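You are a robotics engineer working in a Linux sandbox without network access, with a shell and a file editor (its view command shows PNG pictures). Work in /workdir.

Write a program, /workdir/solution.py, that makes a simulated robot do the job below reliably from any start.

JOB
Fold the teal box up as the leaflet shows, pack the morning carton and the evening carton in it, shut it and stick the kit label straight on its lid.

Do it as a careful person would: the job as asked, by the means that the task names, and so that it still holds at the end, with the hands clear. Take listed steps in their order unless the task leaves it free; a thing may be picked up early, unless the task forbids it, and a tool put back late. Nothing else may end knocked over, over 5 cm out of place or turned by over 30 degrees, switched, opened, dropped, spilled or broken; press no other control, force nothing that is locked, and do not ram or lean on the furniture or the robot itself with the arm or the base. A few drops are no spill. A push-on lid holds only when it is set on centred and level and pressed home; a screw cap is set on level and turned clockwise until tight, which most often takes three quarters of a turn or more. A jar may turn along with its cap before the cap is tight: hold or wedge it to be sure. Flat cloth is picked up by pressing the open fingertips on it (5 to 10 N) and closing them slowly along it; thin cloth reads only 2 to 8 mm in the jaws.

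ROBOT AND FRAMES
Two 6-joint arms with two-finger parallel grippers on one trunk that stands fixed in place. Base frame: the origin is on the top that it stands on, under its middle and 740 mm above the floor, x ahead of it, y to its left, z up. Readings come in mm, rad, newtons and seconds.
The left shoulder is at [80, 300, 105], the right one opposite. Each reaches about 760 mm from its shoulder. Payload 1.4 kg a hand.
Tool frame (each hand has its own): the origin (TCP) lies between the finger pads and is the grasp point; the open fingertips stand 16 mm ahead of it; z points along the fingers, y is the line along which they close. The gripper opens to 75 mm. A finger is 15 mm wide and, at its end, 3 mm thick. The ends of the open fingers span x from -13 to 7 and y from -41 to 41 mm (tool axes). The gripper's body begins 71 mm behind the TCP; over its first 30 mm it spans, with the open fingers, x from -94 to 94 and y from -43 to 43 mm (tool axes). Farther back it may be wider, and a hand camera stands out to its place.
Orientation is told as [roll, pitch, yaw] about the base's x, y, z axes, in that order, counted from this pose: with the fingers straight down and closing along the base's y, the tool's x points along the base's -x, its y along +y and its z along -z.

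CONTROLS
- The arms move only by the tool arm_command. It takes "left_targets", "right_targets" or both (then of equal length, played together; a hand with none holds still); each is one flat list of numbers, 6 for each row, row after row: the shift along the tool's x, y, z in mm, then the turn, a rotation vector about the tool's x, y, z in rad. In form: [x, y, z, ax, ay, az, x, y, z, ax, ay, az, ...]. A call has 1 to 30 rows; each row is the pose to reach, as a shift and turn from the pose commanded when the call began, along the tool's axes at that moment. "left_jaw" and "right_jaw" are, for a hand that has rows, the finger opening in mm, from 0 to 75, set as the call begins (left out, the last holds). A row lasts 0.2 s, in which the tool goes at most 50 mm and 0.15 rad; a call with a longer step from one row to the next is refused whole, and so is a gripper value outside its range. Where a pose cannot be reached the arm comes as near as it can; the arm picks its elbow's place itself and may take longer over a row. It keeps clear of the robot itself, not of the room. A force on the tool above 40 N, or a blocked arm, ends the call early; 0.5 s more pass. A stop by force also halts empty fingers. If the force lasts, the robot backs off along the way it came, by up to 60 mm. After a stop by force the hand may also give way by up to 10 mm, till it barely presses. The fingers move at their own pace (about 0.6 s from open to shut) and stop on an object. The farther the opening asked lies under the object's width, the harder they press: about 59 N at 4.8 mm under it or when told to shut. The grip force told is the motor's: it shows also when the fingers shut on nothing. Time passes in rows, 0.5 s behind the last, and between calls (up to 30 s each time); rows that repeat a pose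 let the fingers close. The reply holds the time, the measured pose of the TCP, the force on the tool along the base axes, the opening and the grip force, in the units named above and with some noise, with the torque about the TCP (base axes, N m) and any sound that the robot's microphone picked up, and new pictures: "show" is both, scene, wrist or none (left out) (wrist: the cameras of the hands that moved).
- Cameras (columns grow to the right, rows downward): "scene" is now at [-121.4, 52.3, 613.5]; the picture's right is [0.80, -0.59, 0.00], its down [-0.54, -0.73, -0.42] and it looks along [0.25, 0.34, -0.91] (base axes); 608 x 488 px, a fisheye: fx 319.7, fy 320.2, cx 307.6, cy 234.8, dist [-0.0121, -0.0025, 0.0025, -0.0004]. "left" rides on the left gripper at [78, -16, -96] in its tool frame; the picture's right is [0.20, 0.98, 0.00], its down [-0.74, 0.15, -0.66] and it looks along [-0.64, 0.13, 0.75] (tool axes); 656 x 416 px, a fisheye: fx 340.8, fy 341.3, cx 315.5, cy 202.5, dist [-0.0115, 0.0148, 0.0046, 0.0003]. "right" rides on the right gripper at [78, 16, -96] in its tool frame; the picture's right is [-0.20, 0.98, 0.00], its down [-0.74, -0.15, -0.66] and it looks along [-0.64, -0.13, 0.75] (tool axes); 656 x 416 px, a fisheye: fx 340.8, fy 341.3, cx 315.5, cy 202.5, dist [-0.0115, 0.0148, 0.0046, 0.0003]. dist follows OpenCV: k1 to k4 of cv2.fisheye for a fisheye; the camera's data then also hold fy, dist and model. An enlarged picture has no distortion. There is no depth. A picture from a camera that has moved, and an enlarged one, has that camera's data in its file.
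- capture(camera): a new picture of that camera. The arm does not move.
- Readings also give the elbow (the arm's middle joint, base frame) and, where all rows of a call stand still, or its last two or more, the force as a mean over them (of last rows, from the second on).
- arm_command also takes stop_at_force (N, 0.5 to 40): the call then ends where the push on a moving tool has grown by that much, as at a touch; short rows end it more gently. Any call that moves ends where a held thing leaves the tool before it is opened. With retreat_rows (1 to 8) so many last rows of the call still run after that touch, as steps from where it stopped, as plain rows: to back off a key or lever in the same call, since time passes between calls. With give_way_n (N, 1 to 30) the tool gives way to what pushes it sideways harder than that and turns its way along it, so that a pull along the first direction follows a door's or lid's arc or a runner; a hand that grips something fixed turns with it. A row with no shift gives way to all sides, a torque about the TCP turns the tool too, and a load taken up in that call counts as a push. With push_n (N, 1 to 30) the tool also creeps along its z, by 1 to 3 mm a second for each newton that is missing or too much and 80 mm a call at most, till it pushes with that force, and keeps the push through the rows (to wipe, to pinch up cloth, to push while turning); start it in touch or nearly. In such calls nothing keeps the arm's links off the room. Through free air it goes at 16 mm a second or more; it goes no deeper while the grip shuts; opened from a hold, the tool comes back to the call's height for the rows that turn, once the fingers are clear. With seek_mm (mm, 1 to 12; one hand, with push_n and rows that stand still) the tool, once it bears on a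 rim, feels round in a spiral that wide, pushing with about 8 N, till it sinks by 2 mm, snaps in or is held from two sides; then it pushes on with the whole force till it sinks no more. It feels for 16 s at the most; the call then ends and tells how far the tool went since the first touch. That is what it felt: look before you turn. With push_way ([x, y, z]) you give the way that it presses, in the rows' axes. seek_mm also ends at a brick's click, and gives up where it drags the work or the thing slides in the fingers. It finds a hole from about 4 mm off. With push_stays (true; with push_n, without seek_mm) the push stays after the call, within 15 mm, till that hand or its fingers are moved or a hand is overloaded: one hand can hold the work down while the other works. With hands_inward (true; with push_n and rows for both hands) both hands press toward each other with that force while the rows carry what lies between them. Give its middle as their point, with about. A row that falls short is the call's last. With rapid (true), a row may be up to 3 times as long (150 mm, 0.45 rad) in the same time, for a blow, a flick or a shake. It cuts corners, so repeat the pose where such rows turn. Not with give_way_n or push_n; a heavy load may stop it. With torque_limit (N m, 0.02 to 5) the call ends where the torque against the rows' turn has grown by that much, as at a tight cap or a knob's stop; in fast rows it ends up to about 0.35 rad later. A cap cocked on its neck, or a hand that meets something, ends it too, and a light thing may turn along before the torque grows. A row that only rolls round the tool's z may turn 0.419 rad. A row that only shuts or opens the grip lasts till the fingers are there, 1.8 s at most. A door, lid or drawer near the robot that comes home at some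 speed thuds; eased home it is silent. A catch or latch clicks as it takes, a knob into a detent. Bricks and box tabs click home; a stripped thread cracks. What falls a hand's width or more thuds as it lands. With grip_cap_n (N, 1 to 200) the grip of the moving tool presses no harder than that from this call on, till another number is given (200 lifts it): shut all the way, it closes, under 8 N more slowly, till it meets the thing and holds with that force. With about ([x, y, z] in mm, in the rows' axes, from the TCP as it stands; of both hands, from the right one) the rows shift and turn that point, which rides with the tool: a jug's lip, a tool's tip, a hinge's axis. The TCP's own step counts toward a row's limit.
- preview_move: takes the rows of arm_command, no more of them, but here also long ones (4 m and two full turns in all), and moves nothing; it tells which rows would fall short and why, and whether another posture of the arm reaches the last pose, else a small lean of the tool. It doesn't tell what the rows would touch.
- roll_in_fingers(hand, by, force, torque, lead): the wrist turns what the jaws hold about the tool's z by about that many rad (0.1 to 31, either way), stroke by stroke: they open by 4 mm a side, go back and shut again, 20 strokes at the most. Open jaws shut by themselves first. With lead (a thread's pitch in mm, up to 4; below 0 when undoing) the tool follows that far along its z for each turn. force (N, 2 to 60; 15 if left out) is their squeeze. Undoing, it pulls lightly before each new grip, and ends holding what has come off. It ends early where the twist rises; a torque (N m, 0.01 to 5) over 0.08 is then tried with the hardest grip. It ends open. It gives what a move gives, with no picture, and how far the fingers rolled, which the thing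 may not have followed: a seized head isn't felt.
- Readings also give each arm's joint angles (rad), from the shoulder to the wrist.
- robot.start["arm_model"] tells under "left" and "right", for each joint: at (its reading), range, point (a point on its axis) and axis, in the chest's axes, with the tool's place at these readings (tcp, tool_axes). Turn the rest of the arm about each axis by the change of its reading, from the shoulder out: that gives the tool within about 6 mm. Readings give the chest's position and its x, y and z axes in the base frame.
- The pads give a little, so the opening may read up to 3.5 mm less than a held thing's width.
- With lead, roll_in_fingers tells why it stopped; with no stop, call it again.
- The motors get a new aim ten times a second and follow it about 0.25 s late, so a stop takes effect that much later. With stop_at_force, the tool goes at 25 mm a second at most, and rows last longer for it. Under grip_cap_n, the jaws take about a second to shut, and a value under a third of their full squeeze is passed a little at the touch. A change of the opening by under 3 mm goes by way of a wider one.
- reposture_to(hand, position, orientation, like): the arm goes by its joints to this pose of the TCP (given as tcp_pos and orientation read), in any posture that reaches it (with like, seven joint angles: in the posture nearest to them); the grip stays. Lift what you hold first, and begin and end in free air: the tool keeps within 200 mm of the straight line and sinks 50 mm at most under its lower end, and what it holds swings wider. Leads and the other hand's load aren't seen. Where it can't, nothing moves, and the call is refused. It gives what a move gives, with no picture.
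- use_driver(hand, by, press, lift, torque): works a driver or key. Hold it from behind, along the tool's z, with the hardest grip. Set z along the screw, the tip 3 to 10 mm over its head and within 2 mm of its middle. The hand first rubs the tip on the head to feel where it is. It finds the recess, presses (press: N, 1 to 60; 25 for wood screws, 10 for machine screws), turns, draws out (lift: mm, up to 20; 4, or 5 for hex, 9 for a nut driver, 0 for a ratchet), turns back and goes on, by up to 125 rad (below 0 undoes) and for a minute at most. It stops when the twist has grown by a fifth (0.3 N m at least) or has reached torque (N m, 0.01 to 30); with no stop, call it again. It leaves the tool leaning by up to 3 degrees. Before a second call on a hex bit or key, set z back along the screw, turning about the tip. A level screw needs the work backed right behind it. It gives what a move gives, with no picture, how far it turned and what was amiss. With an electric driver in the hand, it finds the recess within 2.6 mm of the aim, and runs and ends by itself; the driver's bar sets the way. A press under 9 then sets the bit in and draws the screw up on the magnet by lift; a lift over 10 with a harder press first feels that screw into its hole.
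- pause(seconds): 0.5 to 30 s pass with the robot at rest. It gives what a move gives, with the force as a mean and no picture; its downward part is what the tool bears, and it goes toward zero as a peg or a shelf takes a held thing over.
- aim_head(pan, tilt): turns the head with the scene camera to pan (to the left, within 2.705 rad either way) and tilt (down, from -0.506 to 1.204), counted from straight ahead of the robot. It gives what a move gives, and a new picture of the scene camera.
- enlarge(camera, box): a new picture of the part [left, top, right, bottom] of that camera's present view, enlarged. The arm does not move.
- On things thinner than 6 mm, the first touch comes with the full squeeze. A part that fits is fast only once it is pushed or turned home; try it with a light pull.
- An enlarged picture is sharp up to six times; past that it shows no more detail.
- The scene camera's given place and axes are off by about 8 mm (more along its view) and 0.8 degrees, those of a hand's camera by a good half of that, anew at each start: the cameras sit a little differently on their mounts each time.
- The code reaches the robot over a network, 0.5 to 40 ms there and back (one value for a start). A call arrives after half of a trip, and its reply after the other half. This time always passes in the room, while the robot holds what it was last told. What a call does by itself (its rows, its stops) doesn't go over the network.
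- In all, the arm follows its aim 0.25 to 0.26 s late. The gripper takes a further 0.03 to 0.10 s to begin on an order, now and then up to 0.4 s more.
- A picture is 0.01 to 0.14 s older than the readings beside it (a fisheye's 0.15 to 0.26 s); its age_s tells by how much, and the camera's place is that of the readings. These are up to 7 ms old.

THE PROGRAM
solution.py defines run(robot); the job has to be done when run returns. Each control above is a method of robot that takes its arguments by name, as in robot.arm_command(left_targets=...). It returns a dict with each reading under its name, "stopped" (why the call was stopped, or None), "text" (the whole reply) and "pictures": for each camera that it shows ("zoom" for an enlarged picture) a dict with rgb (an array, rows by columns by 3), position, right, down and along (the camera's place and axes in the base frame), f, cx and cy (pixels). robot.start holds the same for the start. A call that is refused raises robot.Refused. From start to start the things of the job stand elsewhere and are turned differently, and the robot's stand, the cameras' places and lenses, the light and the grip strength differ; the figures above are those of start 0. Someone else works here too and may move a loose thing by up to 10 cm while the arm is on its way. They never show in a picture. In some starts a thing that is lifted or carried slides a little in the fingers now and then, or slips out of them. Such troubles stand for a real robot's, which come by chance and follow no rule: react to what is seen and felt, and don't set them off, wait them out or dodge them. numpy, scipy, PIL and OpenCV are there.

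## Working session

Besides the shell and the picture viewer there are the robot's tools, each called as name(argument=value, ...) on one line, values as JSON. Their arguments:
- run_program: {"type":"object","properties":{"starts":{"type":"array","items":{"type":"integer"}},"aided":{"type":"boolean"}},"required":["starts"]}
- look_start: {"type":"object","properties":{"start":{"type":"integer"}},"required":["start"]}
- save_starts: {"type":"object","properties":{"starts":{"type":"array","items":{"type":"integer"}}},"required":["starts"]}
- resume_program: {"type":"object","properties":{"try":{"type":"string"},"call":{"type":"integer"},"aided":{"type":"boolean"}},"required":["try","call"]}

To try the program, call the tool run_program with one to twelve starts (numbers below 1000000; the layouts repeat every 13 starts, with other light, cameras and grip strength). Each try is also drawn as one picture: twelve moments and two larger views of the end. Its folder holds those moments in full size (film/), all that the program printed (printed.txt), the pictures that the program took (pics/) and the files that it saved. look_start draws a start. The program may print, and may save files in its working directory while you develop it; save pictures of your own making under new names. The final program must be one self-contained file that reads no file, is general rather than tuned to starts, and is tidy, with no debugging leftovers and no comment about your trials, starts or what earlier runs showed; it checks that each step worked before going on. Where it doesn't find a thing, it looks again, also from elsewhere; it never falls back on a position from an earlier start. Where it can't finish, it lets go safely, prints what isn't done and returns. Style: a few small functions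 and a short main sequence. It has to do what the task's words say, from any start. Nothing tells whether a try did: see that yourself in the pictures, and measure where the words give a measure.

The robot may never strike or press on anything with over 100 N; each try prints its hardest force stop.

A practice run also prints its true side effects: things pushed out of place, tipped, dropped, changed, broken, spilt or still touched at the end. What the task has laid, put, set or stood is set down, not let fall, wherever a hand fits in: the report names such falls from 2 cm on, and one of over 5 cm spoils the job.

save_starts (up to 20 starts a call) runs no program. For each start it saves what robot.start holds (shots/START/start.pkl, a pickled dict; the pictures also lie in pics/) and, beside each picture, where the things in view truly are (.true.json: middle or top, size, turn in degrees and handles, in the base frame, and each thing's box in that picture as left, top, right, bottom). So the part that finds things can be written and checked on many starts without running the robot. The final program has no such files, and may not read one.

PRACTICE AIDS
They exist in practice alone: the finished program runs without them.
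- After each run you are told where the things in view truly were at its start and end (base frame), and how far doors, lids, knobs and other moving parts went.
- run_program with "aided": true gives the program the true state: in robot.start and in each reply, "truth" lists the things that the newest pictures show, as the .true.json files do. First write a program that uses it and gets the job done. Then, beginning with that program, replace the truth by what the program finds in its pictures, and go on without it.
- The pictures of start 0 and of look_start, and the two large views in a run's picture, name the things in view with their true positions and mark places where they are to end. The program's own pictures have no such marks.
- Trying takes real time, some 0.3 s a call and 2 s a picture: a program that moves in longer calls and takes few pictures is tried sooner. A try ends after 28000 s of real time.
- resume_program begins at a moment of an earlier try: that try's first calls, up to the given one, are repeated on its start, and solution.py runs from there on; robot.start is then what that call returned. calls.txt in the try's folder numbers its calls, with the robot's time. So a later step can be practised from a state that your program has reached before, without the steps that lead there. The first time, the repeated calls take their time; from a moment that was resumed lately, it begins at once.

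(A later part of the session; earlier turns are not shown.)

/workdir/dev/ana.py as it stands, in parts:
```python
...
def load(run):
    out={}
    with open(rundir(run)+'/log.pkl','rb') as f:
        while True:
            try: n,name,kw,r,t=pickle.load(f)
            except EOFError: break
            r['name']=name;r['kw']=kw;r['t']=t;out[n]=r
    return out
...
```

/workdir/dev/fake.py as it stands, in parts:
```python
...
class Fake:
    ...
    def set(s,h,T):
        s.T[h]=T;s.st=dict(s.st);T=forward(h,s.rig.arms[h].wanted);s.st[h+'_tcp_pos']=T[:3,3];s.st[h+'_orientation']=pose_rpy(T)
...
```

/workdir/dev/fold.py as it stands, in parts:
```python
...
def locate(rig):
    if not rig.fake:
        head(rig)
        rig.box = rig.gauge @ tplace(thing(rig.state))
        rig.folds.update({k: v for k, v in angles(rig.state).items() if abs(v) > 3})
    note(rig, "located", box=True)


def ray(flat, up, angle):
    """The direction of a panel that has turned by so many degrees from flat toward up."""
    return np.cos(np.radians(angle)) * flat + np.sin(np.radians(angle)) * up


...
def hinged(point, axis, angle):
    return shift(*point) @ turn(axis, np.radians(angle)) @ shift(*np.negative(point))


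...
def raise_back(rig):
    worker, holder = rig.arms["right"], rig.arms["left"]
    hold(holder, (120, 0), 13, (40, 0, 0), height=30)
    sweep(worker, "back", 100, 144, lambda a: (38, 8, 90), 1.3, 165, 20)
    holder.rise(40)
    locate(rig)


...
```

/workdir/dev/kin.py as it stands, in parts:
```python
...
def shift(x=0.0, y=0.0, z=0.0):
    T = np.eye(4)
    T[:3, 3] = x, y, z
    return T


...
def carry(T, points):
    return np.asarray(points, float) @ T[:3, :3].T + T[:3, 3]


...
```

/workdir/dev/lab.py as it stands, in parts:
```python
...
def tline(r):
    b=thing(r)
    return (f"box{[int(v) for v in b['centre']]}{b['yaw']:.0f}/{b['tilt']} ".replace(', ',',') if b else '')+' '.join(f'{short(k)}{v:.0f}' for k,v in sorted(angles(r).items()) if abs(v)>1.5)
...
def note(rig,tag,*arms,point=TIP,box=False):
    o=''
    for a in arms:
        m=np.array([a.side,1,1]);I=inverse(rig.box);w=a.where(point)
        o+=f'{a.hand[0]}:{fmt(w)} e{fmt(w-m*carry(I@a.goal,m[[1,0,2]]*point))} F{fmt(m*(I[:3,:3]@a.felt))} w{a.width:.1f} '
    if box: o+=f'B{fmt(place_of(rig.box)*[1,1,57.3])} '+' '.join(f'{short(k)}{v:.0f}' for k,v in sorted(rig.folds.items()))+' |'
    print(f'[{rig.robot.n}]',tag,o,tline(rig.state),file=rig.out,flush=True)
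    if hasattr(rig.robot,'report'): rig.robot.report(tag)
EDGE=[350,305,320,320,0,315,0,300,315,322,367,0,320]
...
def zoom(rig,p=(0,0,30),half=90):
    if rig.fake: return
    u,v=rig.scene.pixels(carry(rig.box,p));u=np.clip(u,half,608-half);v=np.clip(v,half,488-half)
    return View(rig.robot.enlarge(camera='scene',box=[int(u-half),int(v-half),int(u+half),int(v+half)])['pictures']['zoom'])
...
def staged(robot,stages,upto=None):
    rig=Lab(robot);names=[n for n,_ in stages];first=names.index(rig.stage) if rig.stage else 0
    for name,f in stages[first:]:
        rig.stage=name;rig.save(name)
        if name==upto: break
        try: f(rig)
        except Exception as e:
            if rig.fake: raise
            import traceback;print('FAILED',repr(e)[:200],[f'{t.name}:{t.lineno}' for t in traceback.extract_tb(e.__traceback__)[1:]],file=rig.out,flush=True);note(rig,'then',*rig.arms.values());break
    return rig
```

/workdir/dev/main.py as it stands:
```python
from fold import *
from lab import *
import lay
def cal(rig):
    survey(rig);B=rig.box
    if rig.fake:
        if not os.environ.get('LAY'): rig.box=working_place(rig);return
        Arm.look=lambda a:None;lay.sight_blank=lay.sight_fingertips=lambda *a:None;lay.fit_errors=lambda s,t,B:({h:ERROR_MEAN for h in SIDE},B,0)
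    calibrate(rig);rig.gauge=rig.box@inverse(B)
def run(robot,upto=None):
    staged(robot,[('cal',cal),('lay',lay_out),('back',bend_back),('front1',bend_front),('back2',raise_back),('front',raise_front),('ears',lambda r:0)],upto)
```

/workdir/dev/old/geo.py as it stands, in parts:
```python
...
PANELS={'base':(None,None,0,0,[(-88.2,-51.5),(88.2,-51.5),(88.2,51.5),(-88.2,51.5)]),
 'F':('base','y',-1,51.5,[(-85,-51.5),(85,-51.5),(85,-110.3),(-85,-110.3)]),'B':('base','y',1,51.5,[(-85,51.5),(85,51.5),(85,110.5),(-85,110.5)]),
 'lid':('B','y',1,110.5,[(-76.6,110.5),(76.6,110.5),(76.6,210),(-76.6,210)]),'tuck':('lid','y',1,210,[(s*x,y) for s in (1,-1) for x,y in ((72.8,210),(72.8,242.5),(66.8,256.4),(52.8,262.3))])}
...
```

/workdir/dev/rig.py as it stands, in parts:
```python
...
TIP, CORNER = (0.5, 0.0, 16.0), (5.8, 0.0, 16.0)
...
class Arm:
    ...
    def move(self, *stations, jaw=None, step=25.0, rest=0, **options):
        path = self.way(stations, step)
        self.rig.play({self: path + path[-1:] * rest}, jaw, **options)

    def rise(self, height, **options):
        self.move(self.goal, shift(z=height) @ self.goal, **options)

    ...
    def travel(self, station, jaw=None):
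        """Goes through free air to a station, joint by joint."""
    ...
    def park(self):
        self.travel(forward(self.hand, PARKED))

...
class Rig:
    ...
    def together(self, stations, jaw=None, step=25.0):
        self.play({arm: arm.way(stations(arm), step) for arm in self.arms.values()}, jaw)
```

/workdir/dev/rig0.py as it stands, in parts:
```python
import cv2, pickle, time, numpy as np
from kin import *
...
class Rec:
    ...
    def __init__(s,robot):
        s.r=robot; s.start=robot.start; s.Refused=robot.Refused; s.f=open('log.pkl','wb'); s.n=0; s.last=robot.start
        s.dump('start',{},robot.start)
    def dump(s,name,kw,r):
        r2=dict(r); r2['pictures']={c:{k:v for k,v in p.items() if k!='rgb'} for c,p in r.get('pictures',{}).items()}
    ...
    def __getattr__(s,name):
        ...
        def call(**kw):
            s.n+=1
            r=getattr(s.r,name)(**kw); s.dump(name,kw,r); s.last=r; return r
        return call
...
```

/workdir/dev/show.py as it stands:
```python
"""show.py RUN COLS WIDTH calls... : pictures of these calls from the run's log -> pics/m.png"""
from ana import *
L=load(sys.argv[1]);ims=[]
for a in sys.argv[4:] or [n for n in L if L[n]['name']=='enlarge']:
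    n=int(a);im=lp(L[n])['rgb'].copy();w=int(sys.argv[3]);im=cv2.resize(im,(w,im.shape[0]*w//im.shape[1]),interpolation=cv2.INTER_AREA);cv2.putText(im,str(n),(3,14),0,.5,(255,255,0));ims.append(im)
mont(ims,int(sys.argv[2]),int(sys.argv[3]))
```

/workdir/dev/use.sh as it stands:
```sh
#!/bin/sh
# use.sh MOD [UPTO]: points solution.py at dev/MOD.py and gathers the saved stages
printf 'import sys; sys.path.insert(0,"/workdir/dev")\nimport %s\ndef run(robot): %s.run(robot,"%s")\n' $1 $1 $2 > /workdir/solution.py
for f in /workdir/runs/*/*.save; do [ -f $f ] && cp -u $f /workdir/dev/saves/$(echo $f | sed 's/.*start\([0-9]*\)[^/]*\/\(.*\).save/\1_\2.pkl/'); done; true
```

resume_program(try="022_start10", call=135, aided=true)

```text
start 10: the program ran to its end; ended at 301 s after 26 calls; force stops 0; side effects: none; picture: runs/023_start10/film.png
truly, at the start (base frame, mm): teal box middle [262.0, -20.0, 2.0], turned 93.0 degrees; morning carton middle [205.0, -449.0, 9.0], turned 78.0 degrees; teal box inside top [258.0, -20.0, 3.0], turned 93.0 degrees; evening carton middle [261.0, -321.0, 9.0], turned 141.0 degrees; kit label middle [266.0, 375.0, 75.0], turned 127.0 degrees; label feeder middle [234.0, 351.0, 38.0], turned 127.0 degrees; teal box left inner wall middle [273.0, -202.0, 2.0], turned to -0.0 degrees (shut 90.0, open 0.0); teal box left wall top middle [271.0, -170.0, 2.0], turned to -0.0 degrees (shut 90.0, open 0.0); teal box left front ear middle [348.0, -122.0, 2.0], turned to -0.0 degrees (shut 90.0, open 0.0); teal box right inner wall middle [251.0, 163.0, 2.0], turned to -0.0 degrees (shut 90.0, open 0.0); teal box left outer wall middle [269.0, -138.0, 2.0], turned to -0.0 degrees (shut 90.0, open 0.0); teal box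 right front ear middle [335.0, 92.0, 2.0], turned to -0.0 degrees (shut 90.0, open 0.0); teal box right wall top middle [253.0, 131.0, 2.0], turned to -0.0 degrees (shut 90.0, open 0.0); teal box right outer wall middle [255.0, 98.0, 2.0], turned to -0.0 degrees (shut 90.0, open 0.0); teal box left back ear middle [189.0, -132.0, 2.0], turned to 0.0 degrees (shut 90.0, open 0.0); teal box front wall middle [342.0, -15.0, 2.0], turned to 0.0 degrees (shut 90.0, open 0.0)
truly, at the end (base frame, mm): teal box middle [249.0, 0.0, 2.0], turned -89.0 degrees; morning carton middle [205.0, -449.0, 9.0], turned 78.0 degrees; teal box inside top [253.0, 1.0, 3.0], turned -89.0 degrees; evening carton middle [261.0, -321.0, 9.0], turned 141.0 degrees; kit label middle [266.0, 375.0, 75.0], turned 127.0 degrees; teal box lid middle [319.0, 1.0, 108.0], turned to 15.6 degrees (shut 90.0, open 0.0); teal box left lid wing middle [318.0, 100.0, 108.0], turned to 0.0 degrees (shut 90.0, open 0.0); teal box front wall middle [183.0, 0.0, 27.0], turned to 61.2 degrees (shut 90.0, open 0.0); teal box back wall middle [309.0, 1.0, 30.0], turned to 72.7 degrees (shut 90.0, open 0.0); teal box right front ear middle [185.0, -108.0, 26.0], turned to 0.1 degrees (shut 90.0, open 0.0); teal box left back ear middle [308.0, 109.0, 28.0], turned to -1.3 degrees (shut 90.0, open 0.0); teal box left outer wall middle [247.0, 118.0, 2.0], turned to 0.1 degrees (shut 90.0, open 0.0); teal box left front ear middle [182.0, 107.0, 26.0], turned to 0.0 degrees (shut 90.0, open 0.0); teal box tuck flap middle [321.0, 1.0, 183.0], turned to 0.0 degrees (shut 90.0, open 0.0); teal box left wall top middle [247.0, 151.0, 2.0], turned to 0.4 degrees (shut 90.0, open 0.0); teal box right outer wall middle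 [250.0, -118.0, 2.0], turned to 0.1 degrees (shut 90.0, open 0.0)
truly, parts that move: teal box left inner wall turns from 90 (shut) to 0 (open) degrees: -0 at the start, -0 to 0.1 on the way, 0.1 at the end; teal box left wall top turns from 90 (shut) to 0 (open) degrees: -0 at the start, -0.1 to 0.4 on the way, 0.4 at the end; teal box left front ear turns from 90 (shut) to 0 (open) degrees: -0 at the start, -0 to -0 on the way, 0 at the end; teal box right inner wall turns from 90 (shut) to 0 (open) degrees: -0 at the start, -0 to -0 on the way, -0 at the end; teal box left outer wall turns from 90 (shut) to 0 (open) degrees: -0 at the start, -0 to 0.1 on the way, 0.1 at the end; teal box right front ear turns from 90 (shut) to 0 (open) degrees: -0 at the start, -0 to 0.1 on the way, 0.1 at the end; teal box right wall top turns from 90 (shut) to 0 (open) degrees: -0 at the start, -0 to -0 on the way, 0 at the end; teal box right outer wall turns from 90 (shut) to 0 (open) degrees: -0 at the start, -0 to 0.9 on the way, 0.1 at the end
```

```bash
cd /workdir; cat runs/023*/out.txt
```

```text
=== call 135 t=247.6 next: back2
[137] hold l:(115.9 -2.5 9.1) e(-4.1 -2.5 6.1) F(-0.6 0.1 -12.9) w0.0  box[248,1,2]-90/0 B32 F48
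[140] swept 63 [ 0.6 -3.2 -1.1] r:(100.0 124.7 111.6) e(0.0 3.3 2.0) F(-0.3 -1.5 -0.7) w0.1  box[248,1,2]-90/0 B61 F48 lid4 rW2
[141] swept 97 [ 1.2 -4.3 -1.8] r:(99.7 41.9 126.4) e(-0.9 4.4 2.3) F(-0.9 -1.1 -1.9) w0.1  box[248,1,2]-90/0 B92 F48 lid7 rW7
[142] swept 131 [-1.  -0.7  0.6] r:(102.7 -30.2 95.9) e(1.5 0.8 -0.1) F(-0.3 -1.1 -0.9) w0.1  box[248,1,2]-90/0 B128 lid7 rW6
[143] swept 165 [  3.4 -13.7  -6.4] r:(97.1 -53.8 46.9) e(-1.8 14.2 8.8) F(-2.9 -1.3 -5.5) w0.1  box[248,1,1]-90/0 F48 lBE-3 lid37 rW13
[146] released  box[248,1,2]-90/0 B73 F48 lid16
[148] located B(250.0 -2.0 -90.6) B73 F48 lid16 | box[248,1,2]-90/0 B73 lid16
=== call 148 t=273.9 next: front
[150] hold l:(37.9 12.8 5.8) e(-2.1 0.8 2.8) F(0.1 -0.9 -10.9) w0.0  box[248,1,2]-90/0 B73 F48 lid16
[153] swept 75 [ 0.  -7.5 -1.5] r:(44.9 -63.1 46.7) e(-0.1 8.0 1.5) F(0.0 1.8 0.9) w0.1  box[248,1,2]-90/0 B73 F81 lid16
[154] swept 104 [ 0.4 -2.4 -1.2] r:(43.9 -49.4 45.8) e(-1.1 2.6 0.4) F(0.4 2.7 -0.5) w0.1  box[248,1,2]-90/0 B73 F96 lid16
[155] swept 133 [ 2.  14.4 -3.1] r:(41.8 -41.2 38.1) e(-3.6 -15.6 1.5) F(0.5 4.9 -3.2) w0.1  box[248,1,2]-90/0 B73 F111 lid16
[156] swept 162 [  9.3  15.  -15. ] r:(40.0 -45.4 40.0) e(-7.0 -50.6 23.7) F(-5.2 8.0 -16.6) w0.1  box[248,1,2]-90/0 B73 F112 lid16
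[159] released  box[249,0,2]-89/0 B73 F61 lid16
[161] located B(251.0 -3.0 -89.6) B73 F61 lid16 | box[249,0,2]-89/0 B73 F61 lid16
=== call 161 t=301.1 next: ears
```

```bash
cd /workdir/dev
cat >> fold.py <<'E'


def on_front(arm, slope=91, above=0, lifted=0, force=0):
    box = shift(z=lifted) @ arm.rig.box @ hinged((0, -51.5, 1.5), "x", 90 - slope)
    return arm.at((62, -51.5, 32 + above), (25, 0, 90), CORNER, -force * Z, box)


def grip_front(arm):
    """Takes the front wall between the fingers, sets it upright and presses it onto the table."""
    slope = min(arm.rig.folds["front"] + 10, 90)
    arm.travel(on_front(arm, slope, 50), jaw=50)
    arm.move(on_front(arm, slope), step=14)
    arm.move(on_front(arm, slope), jaw=0, rest=5, grip_cap_n=40)
    arm.move(on_front(arm), on_front(arm, force=8))
    arm.rig.folds["front"] = 90
    note(arm.rig, "gripped", arm, point=CORNER)  # dev


def fold_ear(arm, wall, stance, top=140):
    s, lag = PANELS[wall][1][1], np.zeros(3)
    hinge = np.array([85, s * 51.5, 34])
    leaning = hinged((0, s * 51.5, 1.5), "x", s * (arm.rig.folds[wall] - 90))

    def at(angle, force=0, shifted=(0, 0, 0)):
        way = ray(X, -s * Y, angle + 90)
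        return arm.at(carry(leaning, hinge + 34 * ray(X, -s * Y, angle) - 8 * way) + shifted, stance, TIP, force * way)

    arm.travel(at(-15, shifted=30 * X + 25 * Z), jaw=1)
    arm.move(at(-15, shifted=25 * X), at(-15), step=14)
    for angles in np.array_split(np.linspace(0, top, 12), 3):
        arm.move(*[at(angle, 1.3, lag) for angle in angles])
        lag = np.clip(lag + arm.lag(at(angles[-1])), -8, 8)
        arm.rig.folds[f"{arm.hand} {wall} ear"] = angles[-1]  # dev
        note(arm.rig, f"ear {angles[-1]:.0f}", arm)  # dev
    zoom(arm.rig, (arm.side * 80, 0, 30), 50)  # dev
    arm.rig.folds[f"{arm.hand} {wall} ear"] = 70
    arm.move(*[at(angle) for angle in (120, 100, 80, 60)], at(60, shifted=20 * X + 35 * Z))
    note(arm.rig, "released")  # dev


def ears(rig):
    worker, holder = rig.arms["right"], rig.arms["left"]
    worker.park()
    grip_front(holder)
    locate(rig)
    fold_ear(worker, "front", (21, 0, 90))
    fold_ear(worker, "back", (35, 28, 0))


def roll_side(arm, holder):
    """Raises the outer side wall, rolls the inner one over it and pinches the two together till the tab clicks home."""
    def rising(angle, force=0, shifted=(0, 0, 0)):
        where = (88.2, -20, 1.5) + 104 * ray(X, Z, angle) + shifted
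        return arm.at(where, (np.interp(angle, [20, 90], [30, 10]), 12, 0), TIP, force * ray(X, Z, angle + 90))

    def rolling(angle, force=0, jaw=0):
        where = (85, -8, 60) + 40 * ray(X, Z, angle) - 5 * ray(X, Z, angle + 90)
        return arm.at(where, (np.interp(angle, [90, 200], [10, 0]), 15, 0), (0.5, jaw / 2, 16), force * ray(X, Z, angle + 90))

    rig, side = arm.rig, arm.hand
    arm.travel(rising(3, shifted=32 * X + 50 * Z), jaw=1)
    holder.move(on_front(holder), on_front(holder, lifted=45), step=12)
    arm.move(rising(3, shifted=32 * X), rising(3), step=14)
    note(rig, "under", arm)  # dev
    rig.together(lambda a: [rising(20, 0.7)] if a is arm else [on_front(holder), on_front(holder, force=8)], step=9)
    note(rig, "down", arm, holder)  # dev
    zoom(rig, (arm.side * 80, 0, 30), 70)  # dev
    for angles in ((30, 40, 50, 60), (70, 80, 88, 96)):
        arm.move(*[rising(angle, 1) for angle in angles])
        rig.folds[side + " outer"] = min(angles[-1], 90)  # dev
        note(rig, f"rising {angles[-1]}", arm)  # dev
    for angles in ((110, 125, 140), (155, 170, 185), (195, 205, 215)):
        arm.move(*[rolling(angle, 2.2) for angle in angles])
        rig.folds[side + " top"] = rig.folds[side + " inner"] = angles[-1] / 2 - 45  # dev
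        note(rig, f"rolling {angles[-1]}", arm)  # dev
    zoom(rig, (arm.side * 80, 0, 30), 50)  # dev
    arm.move(*[rolling(angle, force) for angle, force in ((200, 1.5), (185, 1), (170, 0.5), (155, 0), (140, 0))])
    note(rig, "released")  # dev
    arm.move(rolling(140, 0, 70), jaw=70, rest=1)
    for angles in ((155, 170, 185, 200), (215, 225, 235), (245, 255, 262)):
        arm.move(*[rolling(angle, 2.2, 70) for angle in angles])
        rig.folds[side + " top"] = rig.folds[side + " inner"] = angles[-1] / 2 - 45  # dev
        note(rig, f"rolling {angles[-1]}", arm, point=(0.5, 35, 16))  # dev
    for jaw in (55, 40, 25):
        arm.move(rolling(262, 2.2, jaw), jaw=jaw)
    note(rig, "closing", arm)  # dev
    arm.move(arm.at((84.8, -8, 20), (0, 15, 0)), jaw=0, rest=5, grip_cap_n=25)
    note(rig, "pinched", arm, holder)  # dev
    arm.move(arm.at((84.8, -8, 20), (0, 15, 0)), jaw=40, rest=2)
    note(rig, "opened", arm)  # dev
    arm.rise(60)


def side1(rig):
    worker, holder = rig.arms["right"], rig.arms["left"]
    roll_side(worker, holder)
    worker.park()
    zoom(rig, (80, 0, 30), 50)  # dev
    holder.move(on_front(holder))
    holder.move(on_front(holder), jaw=60, rest=2)
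    holder.move(on_front(holder, above=50))
    locate(rig)
    zoom(rig, (80, 0, 30), 50)  # dev
E
sed -i "s/('ears',lambda r:0)/('ears',ears),('side1',side1),('end',lambda r:0)/" main.py
python3 - <<'E'
s=open('lab.py').read()
s=s.replace("tline(rig.state),file=rig.out,flush=True)\n    if hasattr","tline(rig.state),*rig.robot.__dict__.pop('heard',[]),file=rig.out,flush=True)\n    if hasattr")
s=s.replace("first=names.index(rig.stage) if rig.stage else 0","first=names.index(rig.stage) if rig.stage else 0\n    if rig.fake: stages=[s for s in stages if s[0] not in os.environ.get('SKIP','').split(',')]")
open('lab.py','w').write(s)
s=open('rig0.py').read()
s=s.replace("s.last=r; return r","s.last=r\n            if r.get('sound'): s.__dict__.setdefault('heard',[]).append(f'SOUND{s.n}:{r[\"sound\"]}')\n            return r")
open('rig0.py','w').write(s)
E
sed -i 's/1.3, 165, 20)/1.3, 142, 20)/' fold.py; SKIP=front BOX=1 DRAW="ear 38,ear 140,rolling 262" python3 fake.py main 10 | tail -n +3; grep -h -i "sound\|heard" ../runs/*/calls.txt | head -3;  python3 -c "
from ana import *
for r in ('20_10','21_10','22_10','23_10'):
  L=load(r);print(set(k for v in L.values() for k in v if not k.startswith(('left','right'))))"
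```

```text
10 [41] gripped: Lf-/left wing 1
10 [56] under: Rcam/Rupper -5.5, Lf-/front -1.9, Lf+/front 0.1, Rsta/Rupper 2.8, Rcam/footR 4.2
10 [57] down: Lf-/front -1.9, Lf+/front 0.1
10 [60] rolling 140: Rf-/right inner -0.4
10 [61] rolling 185: Rf-/right inner -12, ARMS Lm5/Rm5 -8.2, Rf+/right inner -5.6, GUARD Lm5/Rm5 -1.5
10 [62] rolling 215: ARMS Lm5/Rm5 -16, GUARD Lm5/Rm5 -8.6, Rf-/right inner 1.4
10 [63] released: ARMS Lm5/Rm5 -16, GUARD Lm5/Rm5 -6.5
10 [66] rolling 235: Rf+/right inner -2
10 [67] rolling 262: Rf+/right inner -4.8
10 [70] closing: Rf-/right front ear 0.4
10 [71] pinched: Rf+/right inner -6.5, Rf-/right outer -4.3, Rf+/right top -2.6, Rf-/right top -2.5, Rf-/right front ear -0.2
10 [77] located: Lf-/front -1.9, Lf+/front 0.1
10 calls 77 time 157 box [240.    0.   -1.6]
{'kw', 'text', 'head pan, tilt', 'stops so far', 'clock', 'stopped', 'truth', 'stopped in row 5 (left hand)', 'chest axes', 't', 'pictures', 'chest position', 'name', 'arm_model'}
{'kw', 'text', 'head pan, tilt', 'clock', 'stopped', 'truth', 'chest axes', 't', 'pictures', 'chest position', 'name', 'arm_model'}
{'kw', 'text', 'head pan, tilt', '3.19 times; it has an f, cx and cy of its own', 'clock', 'stopped', 'truth', 'chest axes', 't', 'pictures', '3.18 times; it has an f, cx and cy of its own', 'chest position', 'name', 'arm_model'}
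{'kw', 'text', 'head pan, tilt', '3.19 times; it has an f, cx and cy of its own', 'clock', 'stopped', 'truth', 'chest axes', 't', 'pictures', 'chest position', 'name', 'arm_model'}
```

View /workdir/pics/m.png

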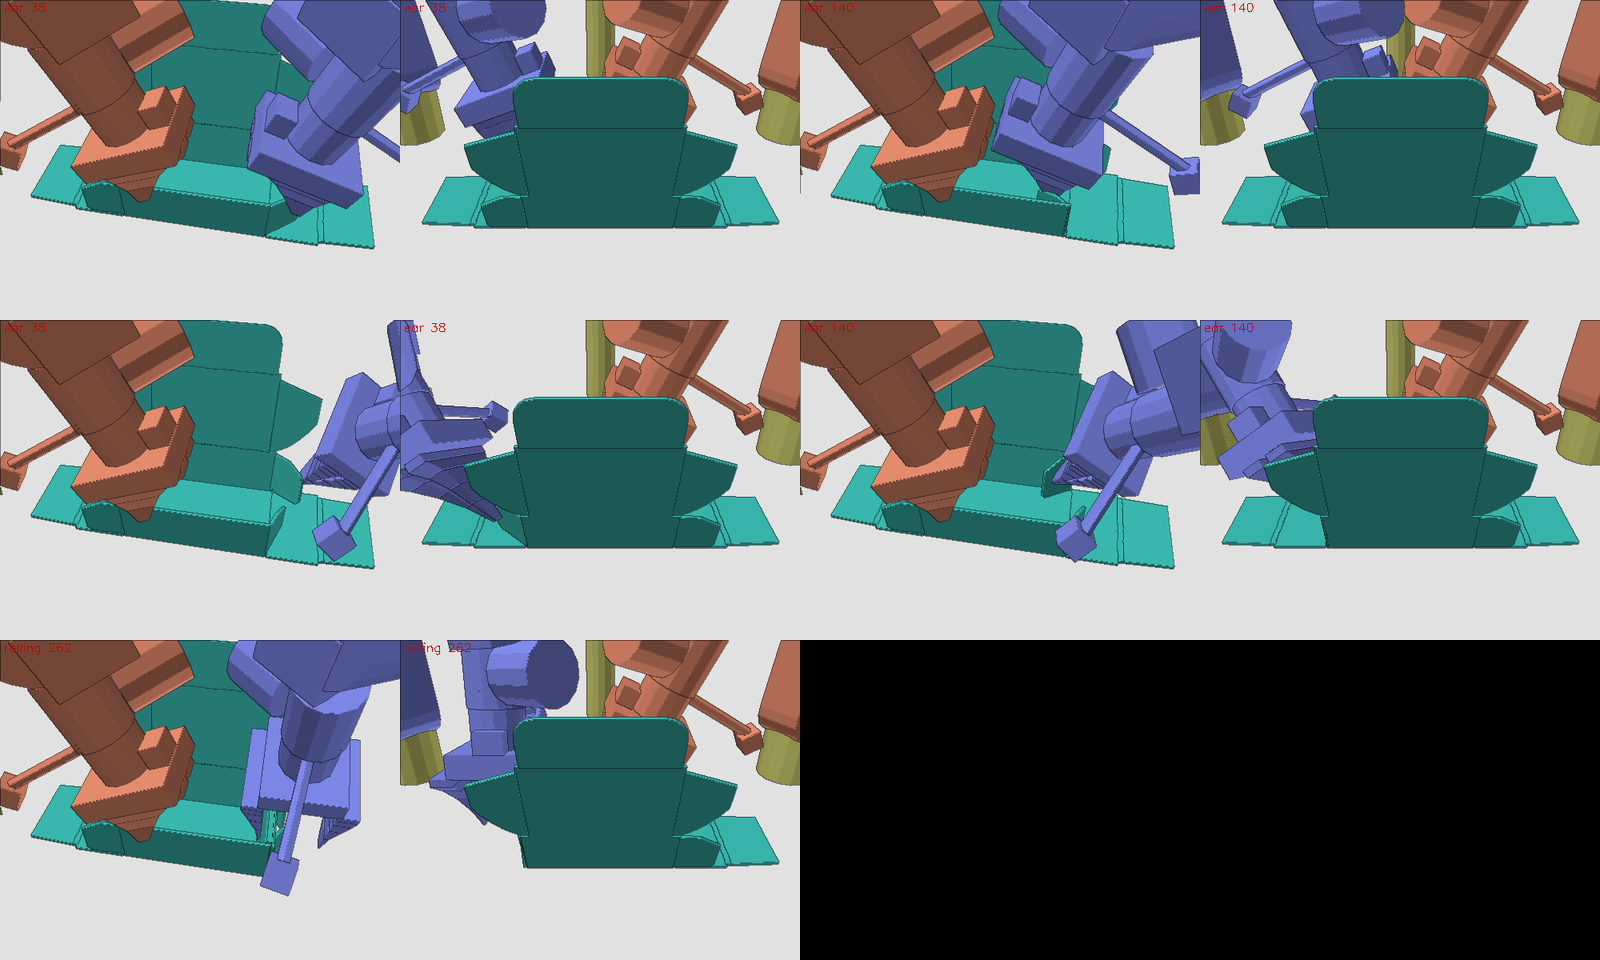

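```bash
cd /workdir/dev; python3 - <<'E'
s=open('fold.py').read()
s=s.replace("(62, -51.5, 32 + above), (25, 0, 90)","(62, -51.5, 32 + above), (33, 0, 90)")
s=s.replace("(88.2, -20, 1.5)","(88.2, -12, 1.5)").replace("[30, 10]), 12, 0)","[30, 10]), angle / 6, 0)")
a=s.index("    for angles in ((110, 125, 140)");b=s.index("    for angles in ((155, 170, 185, 200)")
s=s[:a]+'''    arm.move(rolling(110, 2), rolling(125, 2, 25), rolling(135, 2, 50), rolling(145, 2, 70), jaw=70)
    note(rig, "opened", arm, point=(0.5, 35, 16))  # dev
'''+s[b:]
open('fold.py','w').write(s)
s=open('rig0.py').read()
a=s.index("            if r.get('sound')");b=s.index("            return r")
s=s[:a]+'''            for l in r['text'].splitlines():
                if name not in ('enlarge','capture') and not re.match(r'(left_|right_|chest|head pan|clock|stops so|\\w+ joints allow|picture|truth)',l): s.__dict__.setdefault('heard',[]).append(f'<{s.n}:{l[:110]}>')
'''+s[b:]
s=s.replace("import cv2,","import re, cv2,")
open('rig0.py','w').write(s)
E
SKIP=front python3 fake.py main 10; python3 -c "
from ana import *
import re
for r in ('22_10',):
  L=load(r);print(set(l[:100] for v in L.values() if v['name']!='enlarge' for l in v['text'].splitlines() if not re.match(r'(left_|right_|chest|head pan|clock|stops so|\w+ joints allow|picture|truth)',l)))"; sh use.sh main end
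```

```text
10 [56] under: Rcam/Rupper 7.5
10 calls 73 time 153 box [240.    0.   -1.6]
set()
```

resume_program(try="023_start10", call=161, aided=true)

```text
start 10: the program ran to its end; ended at 374 s after 44 calls; force stops 0; side effects: none; picture: runs/024_start10/film.png
truly, at the start (base frame, mm): teal box middle [262.0, -20.0, 2.0], turned 93.0 degrees; morning carton middle [205.0, -449.0, 9.0], turned 78.0 degrees; teal box inside top [258.0, -20.0, 3.0], turned 93.0 degrees; evening carton middle [261.0, -321.0, 9.0], turned 141.0 degrees; kit label middle [266.0, 375.0, 75.0], turned 127.0 degrees; label feeder middle [234.0, 351.0, 38.0], turned 127.0 degrees; teal box left inner wall middle [273.0, -202.0, 2.0], turned to -0.0 degrees (shut 90.0, open 0.0); teal box left wall top middle [271.0, -170.0, 2.0], turned to -0.0 degrees (shut 90.0, open 0.0); teal box left front ear middle [348.0, -122.0, 2.0], turned to -0.0 degrees (shut 90.0, open 0.0); teal box right inner wall middle [251.0, 163.0, 2.0], turned to -0.0 degrees (shut 90.0, open 0.0); teal box left outer wall middle [269.0, -138.0, 2.0], turned to -0.0 degrees (shut 90.0, open 0.0); teal box right front ear middle [335.0, 92.0, 2.0], turned to -0.0 degrees (shut 90.0, open 0.0); teal box right wall top middle [253.0, 131.0, 2.0], turned to -0.0 degrees (shut 90.0, open 0.0); teal box right outer wall middle [255.0, 98.0, 2.0], turned to -0.0 degrees (shut 90.0, open 0.0); teal box left back ear middle [189.0, -132.0, 2.0], turned to 0.0 degrees (shut 90.0, open 0.0); teal box front wall middle [342.0, -15.0, 2.0], turned to 0.0 degrees (shut 90.0, open 0.0)
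truly, at the end (base frame, mm): teal box middle [253.0, 4.0, 2.0], turned -89.0 degrees; morning carton middle [205.0, -449.0, 9.0], turned 78.0 degrees; teal box inside top [257.0, 4.0, 3.0], turned -89.0 degrees; evening carton middle [261.0, -321.0, 9.0], turned 141.0 degrees; kit label middle [266.0, 375.0, 75.0], turned 127.0 degrees; teal box left front ear middle [186.0, 110.0, 26.0], turned to 0.0 degrees (shut 90.0, open 0.0); teal box front wall middle [188.0, 2.0, 27.0], turned to 61.4 degrees (shut 90.0, open 0.0); teal box left outer wall middle [251.0, 122.0, 2.0], turned to 0.2 degrees (shut 90.0, open 0.0); teal box left wall top middle [250.0, 154.0, 2.0], turned to 0.4 degrees (shut 90.0, open 0.0); teal box left lid wing middle [338.0, 104.0, 104.0], turned to 0.0 degrees (shut 90.0, open 0.0); teal box back wall middle [317.0, 5.0, 28.0], turned to 64.7 degrees (shut 90.0, open 0.0); teal box lid middle [339.0, 5.0, 104.0], turned to 14.3 degrees (shut 90.0, open 0.0); teal box left inner wall middle [250.0, 186.0, 2.0], turned to 0.1 degrees (shut 90.0, open 0.0); teal box right front ear middle [209.0, -89.0, 36.0], turned to 71.7 degrees (shut 90.0, open 0.0); teal box tuck flap middle [354.0, 5.0, 178.0], turned to 0.0 degrees (shut 90.0, open 0.0); teal box right back ear middle [300.0, -91.0, 35.0], turned to 62.6 degrees (shut 90.0, open 0.0)
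truly, parts that move: teal box left inner wall turns from 90 (shut) to 0 (open) degrees: -0 at the start, -0 to 0.1 on the way, 0.1 at the end; teal box left wall top turns from 90 (shut) to 0 (open) degrees: -0 at the start, -0.1 to 0.4 on the way, 0.4 at the end; teal box left front ear turns from 90 (shut) to 0 (open) degrees: -0 at the start, -0 to -0 on the way, 0 at the end; teal box right inner wall turns from 90 (shut) to 0 (open) degrees: -0 at the start, -1.3 to 14.2 on the way, -1.2 at the end; teal box left outer wall turns from 90 (shut) to 0 (open) degrees: -0 at the start, -0 to 0.3 on the way, 0.2 at the end; teal box right front ear turns from 90 (shut) to 0 (open) degrees: -0 at the start, -0 to 142.5 on the way, 71.7 at the end; teal box right wall top turns from 90 (shut) to 0 (open) degrees: -0 at the start, -0 to 18.2 on the way, 18.1 at the end; teal box right outer wall turns from 90 (shut) to 0 (open) degrees: -0 at the start, -0 to 8.9 on the way, -0 at the end
```

```bash
cd /workdir; cat runs/024*/out.txt; cd dev; python3 show.py 24 3 420
```

```text
=== call 161 t=301.1 next: ears
[166] gripped l:(59.7 -48.0 31.3) e(-2.3 3.0 -0.7) F(0.9 -0.7 -5.4) w2.4  box[250,0,2]-89/0 B70 F90 lid15
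[167] located B(252.0 -3.0 -89.6) B70 F90 lid15 | box[250,0,2]-89/0 B70 F90 lid15
[170] ear 38 r:(115.2 -43.1 32.8) e(-1.5 -6.6 -1.1) F(0.1 1.9 1.4) w0.1  box[251,1,2]-88/0 B70 F90 rFE35
[171] ear 89 r:(95.5 -16.9 33.3) e(1.1 -5.7 0.1) F(-1.4 0.9 -1.4) w0.1  box[252,2,2]-87/0 F91 rFE92
[172] ear 140 r:(65.6 -21.1 33.3) e(2.5 -3.2 -0.7) F(-1.2 -0.4 -0.7) w0.1  box[252,2,2]-87/0 B69 F90 rFE142
[174] released  box[252,2,2]-88/0 F90 rFE72
[177] ear 38 r:(119.3 48.2 34.9) e(2.6 -0.8 -2.2) F(-0.8 -1.0 0.9) w0.1  box[252,2,2]-88/0 F90 rBE39 rFE72
[178] ear 89 r:(92.4 30.6 43.3) e(1.2 -1.2 -2.4) F(-0.6 -0.4 0.8) w0.1  box[252,2,2]-88/0 B70 F90 rBE82 rFE72
[179] ear 140 r:(64.7 42.2 43.1) e(2.0 4.2 -0.5) F(-1.7 0.6 -0.7) w0.1  box[252,2,2]-88/0 B64 F90 lid15 rBE126 rFE72
[181] released  box[252,2,2]-88/0 F90 rBE63 rFE72
=== call 181 t=339.3 next: side1
[184] under r:(199.3 -12.3 4.4) e(7.2 -0.3 -2.5) F(-4.1 -0.5 -4.1) w0.1  box[244,10,24]-88/23 F68 rBE63 rFE72 rO3
[185] down r:(192.4 -8.8 37.0) e(6.4 3.2 -0.0) F(-2.8 -0.1 -1.0) w0.1 l:(60.0 -52.3 34.2) e(2.5 -1.4 -0.7) F(-0.4 -0.1 -6.9) w2.4  box[249,5,2]-88/0 B64 F90 rBE63 rFE72 rI14 rO9 rT16
[187] rising 60 r:(135.5 -10.1 94.2) e(-4.7 1.9 2.6) F(0.1 -0.2 -0.1) w0.1  box[249,5,2]-88/0 F91 rBE63 rFE72 rT18
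[188] rising 96 r:(72.3 -9.5 104.7) e(-5.0 2.5 -0.3) F(-0.2 -0.2 -0.2) w0.1  box[249,5,2]-88/0 B64 F91 lid14 rBE63 rFE72
[189] opened r:(49.6 -7.5 85.0) e(-5.5 0.5 -2.0) F(0.3 -0.1 1.0) w70.0  box[249,5,2]-88/0 F91 rBE63 rFE72 rT18
[190] rolling 200 r:(54.8 -11.5 43.5) e(9.1 -3.5 -7.5) F(0.1 -0.4 1.5) w70.0  box[249,5,2]-88/0 F91 rBE63 rFE72 rT18
[191] rolling 235 r:(71.3 -15.8 22.8) e(13.3 -7.8 -7.3) F(0.1 0.4 0.7) w70.0  box[249,5,2]-88/0 F91 rBE63 rFE72 rT18
[192] rolling 262 r:(88.3 -14.4 15.8) e(13.8 -6.4 -5.3) F(0.2 0.1 0.5) w70.0  box[249,5,2]-88/0 F91 rBE63 rFE71 rT18
[195] closing r:(104.0 -13.8 17.2) e(17.1 -5.8 -3.9) F(-0.1 -0.1 0.7) w25.0  box[249,5,2]-88/0 F91 rBE63 rFE59 rT18
[196] pinched r:(81.6 -3.5 18.1) e(-3.2 4.5 -1.9) F(0.6 -0.8 2.1) w2.5 l:(58.1 -51.2 34.4) e(0.6 -0.3 -0.5) F(0.0 -0.2 -6.5) w2.4  box[249,4,2]-88/0 B64 F91 rBE63 rFE88 rT18
[197] opened r:(81.9 -3.5 18.2) e(-2.9 4.5 -1.8) F(0.5 -0.8 2.0) w40.1  box[249,4,2]-88/0 B64 F91 rBE63 rFE72 rT18
[204] located B(255.0 1.0 -89.6) B65 F61 lid14 rBE70 rFE72 rI86 rO90 rT86 | box[253,4,2]-89/0 B65 F61 lid14 rFE72
=== call 205 t=373.9 next: end
```

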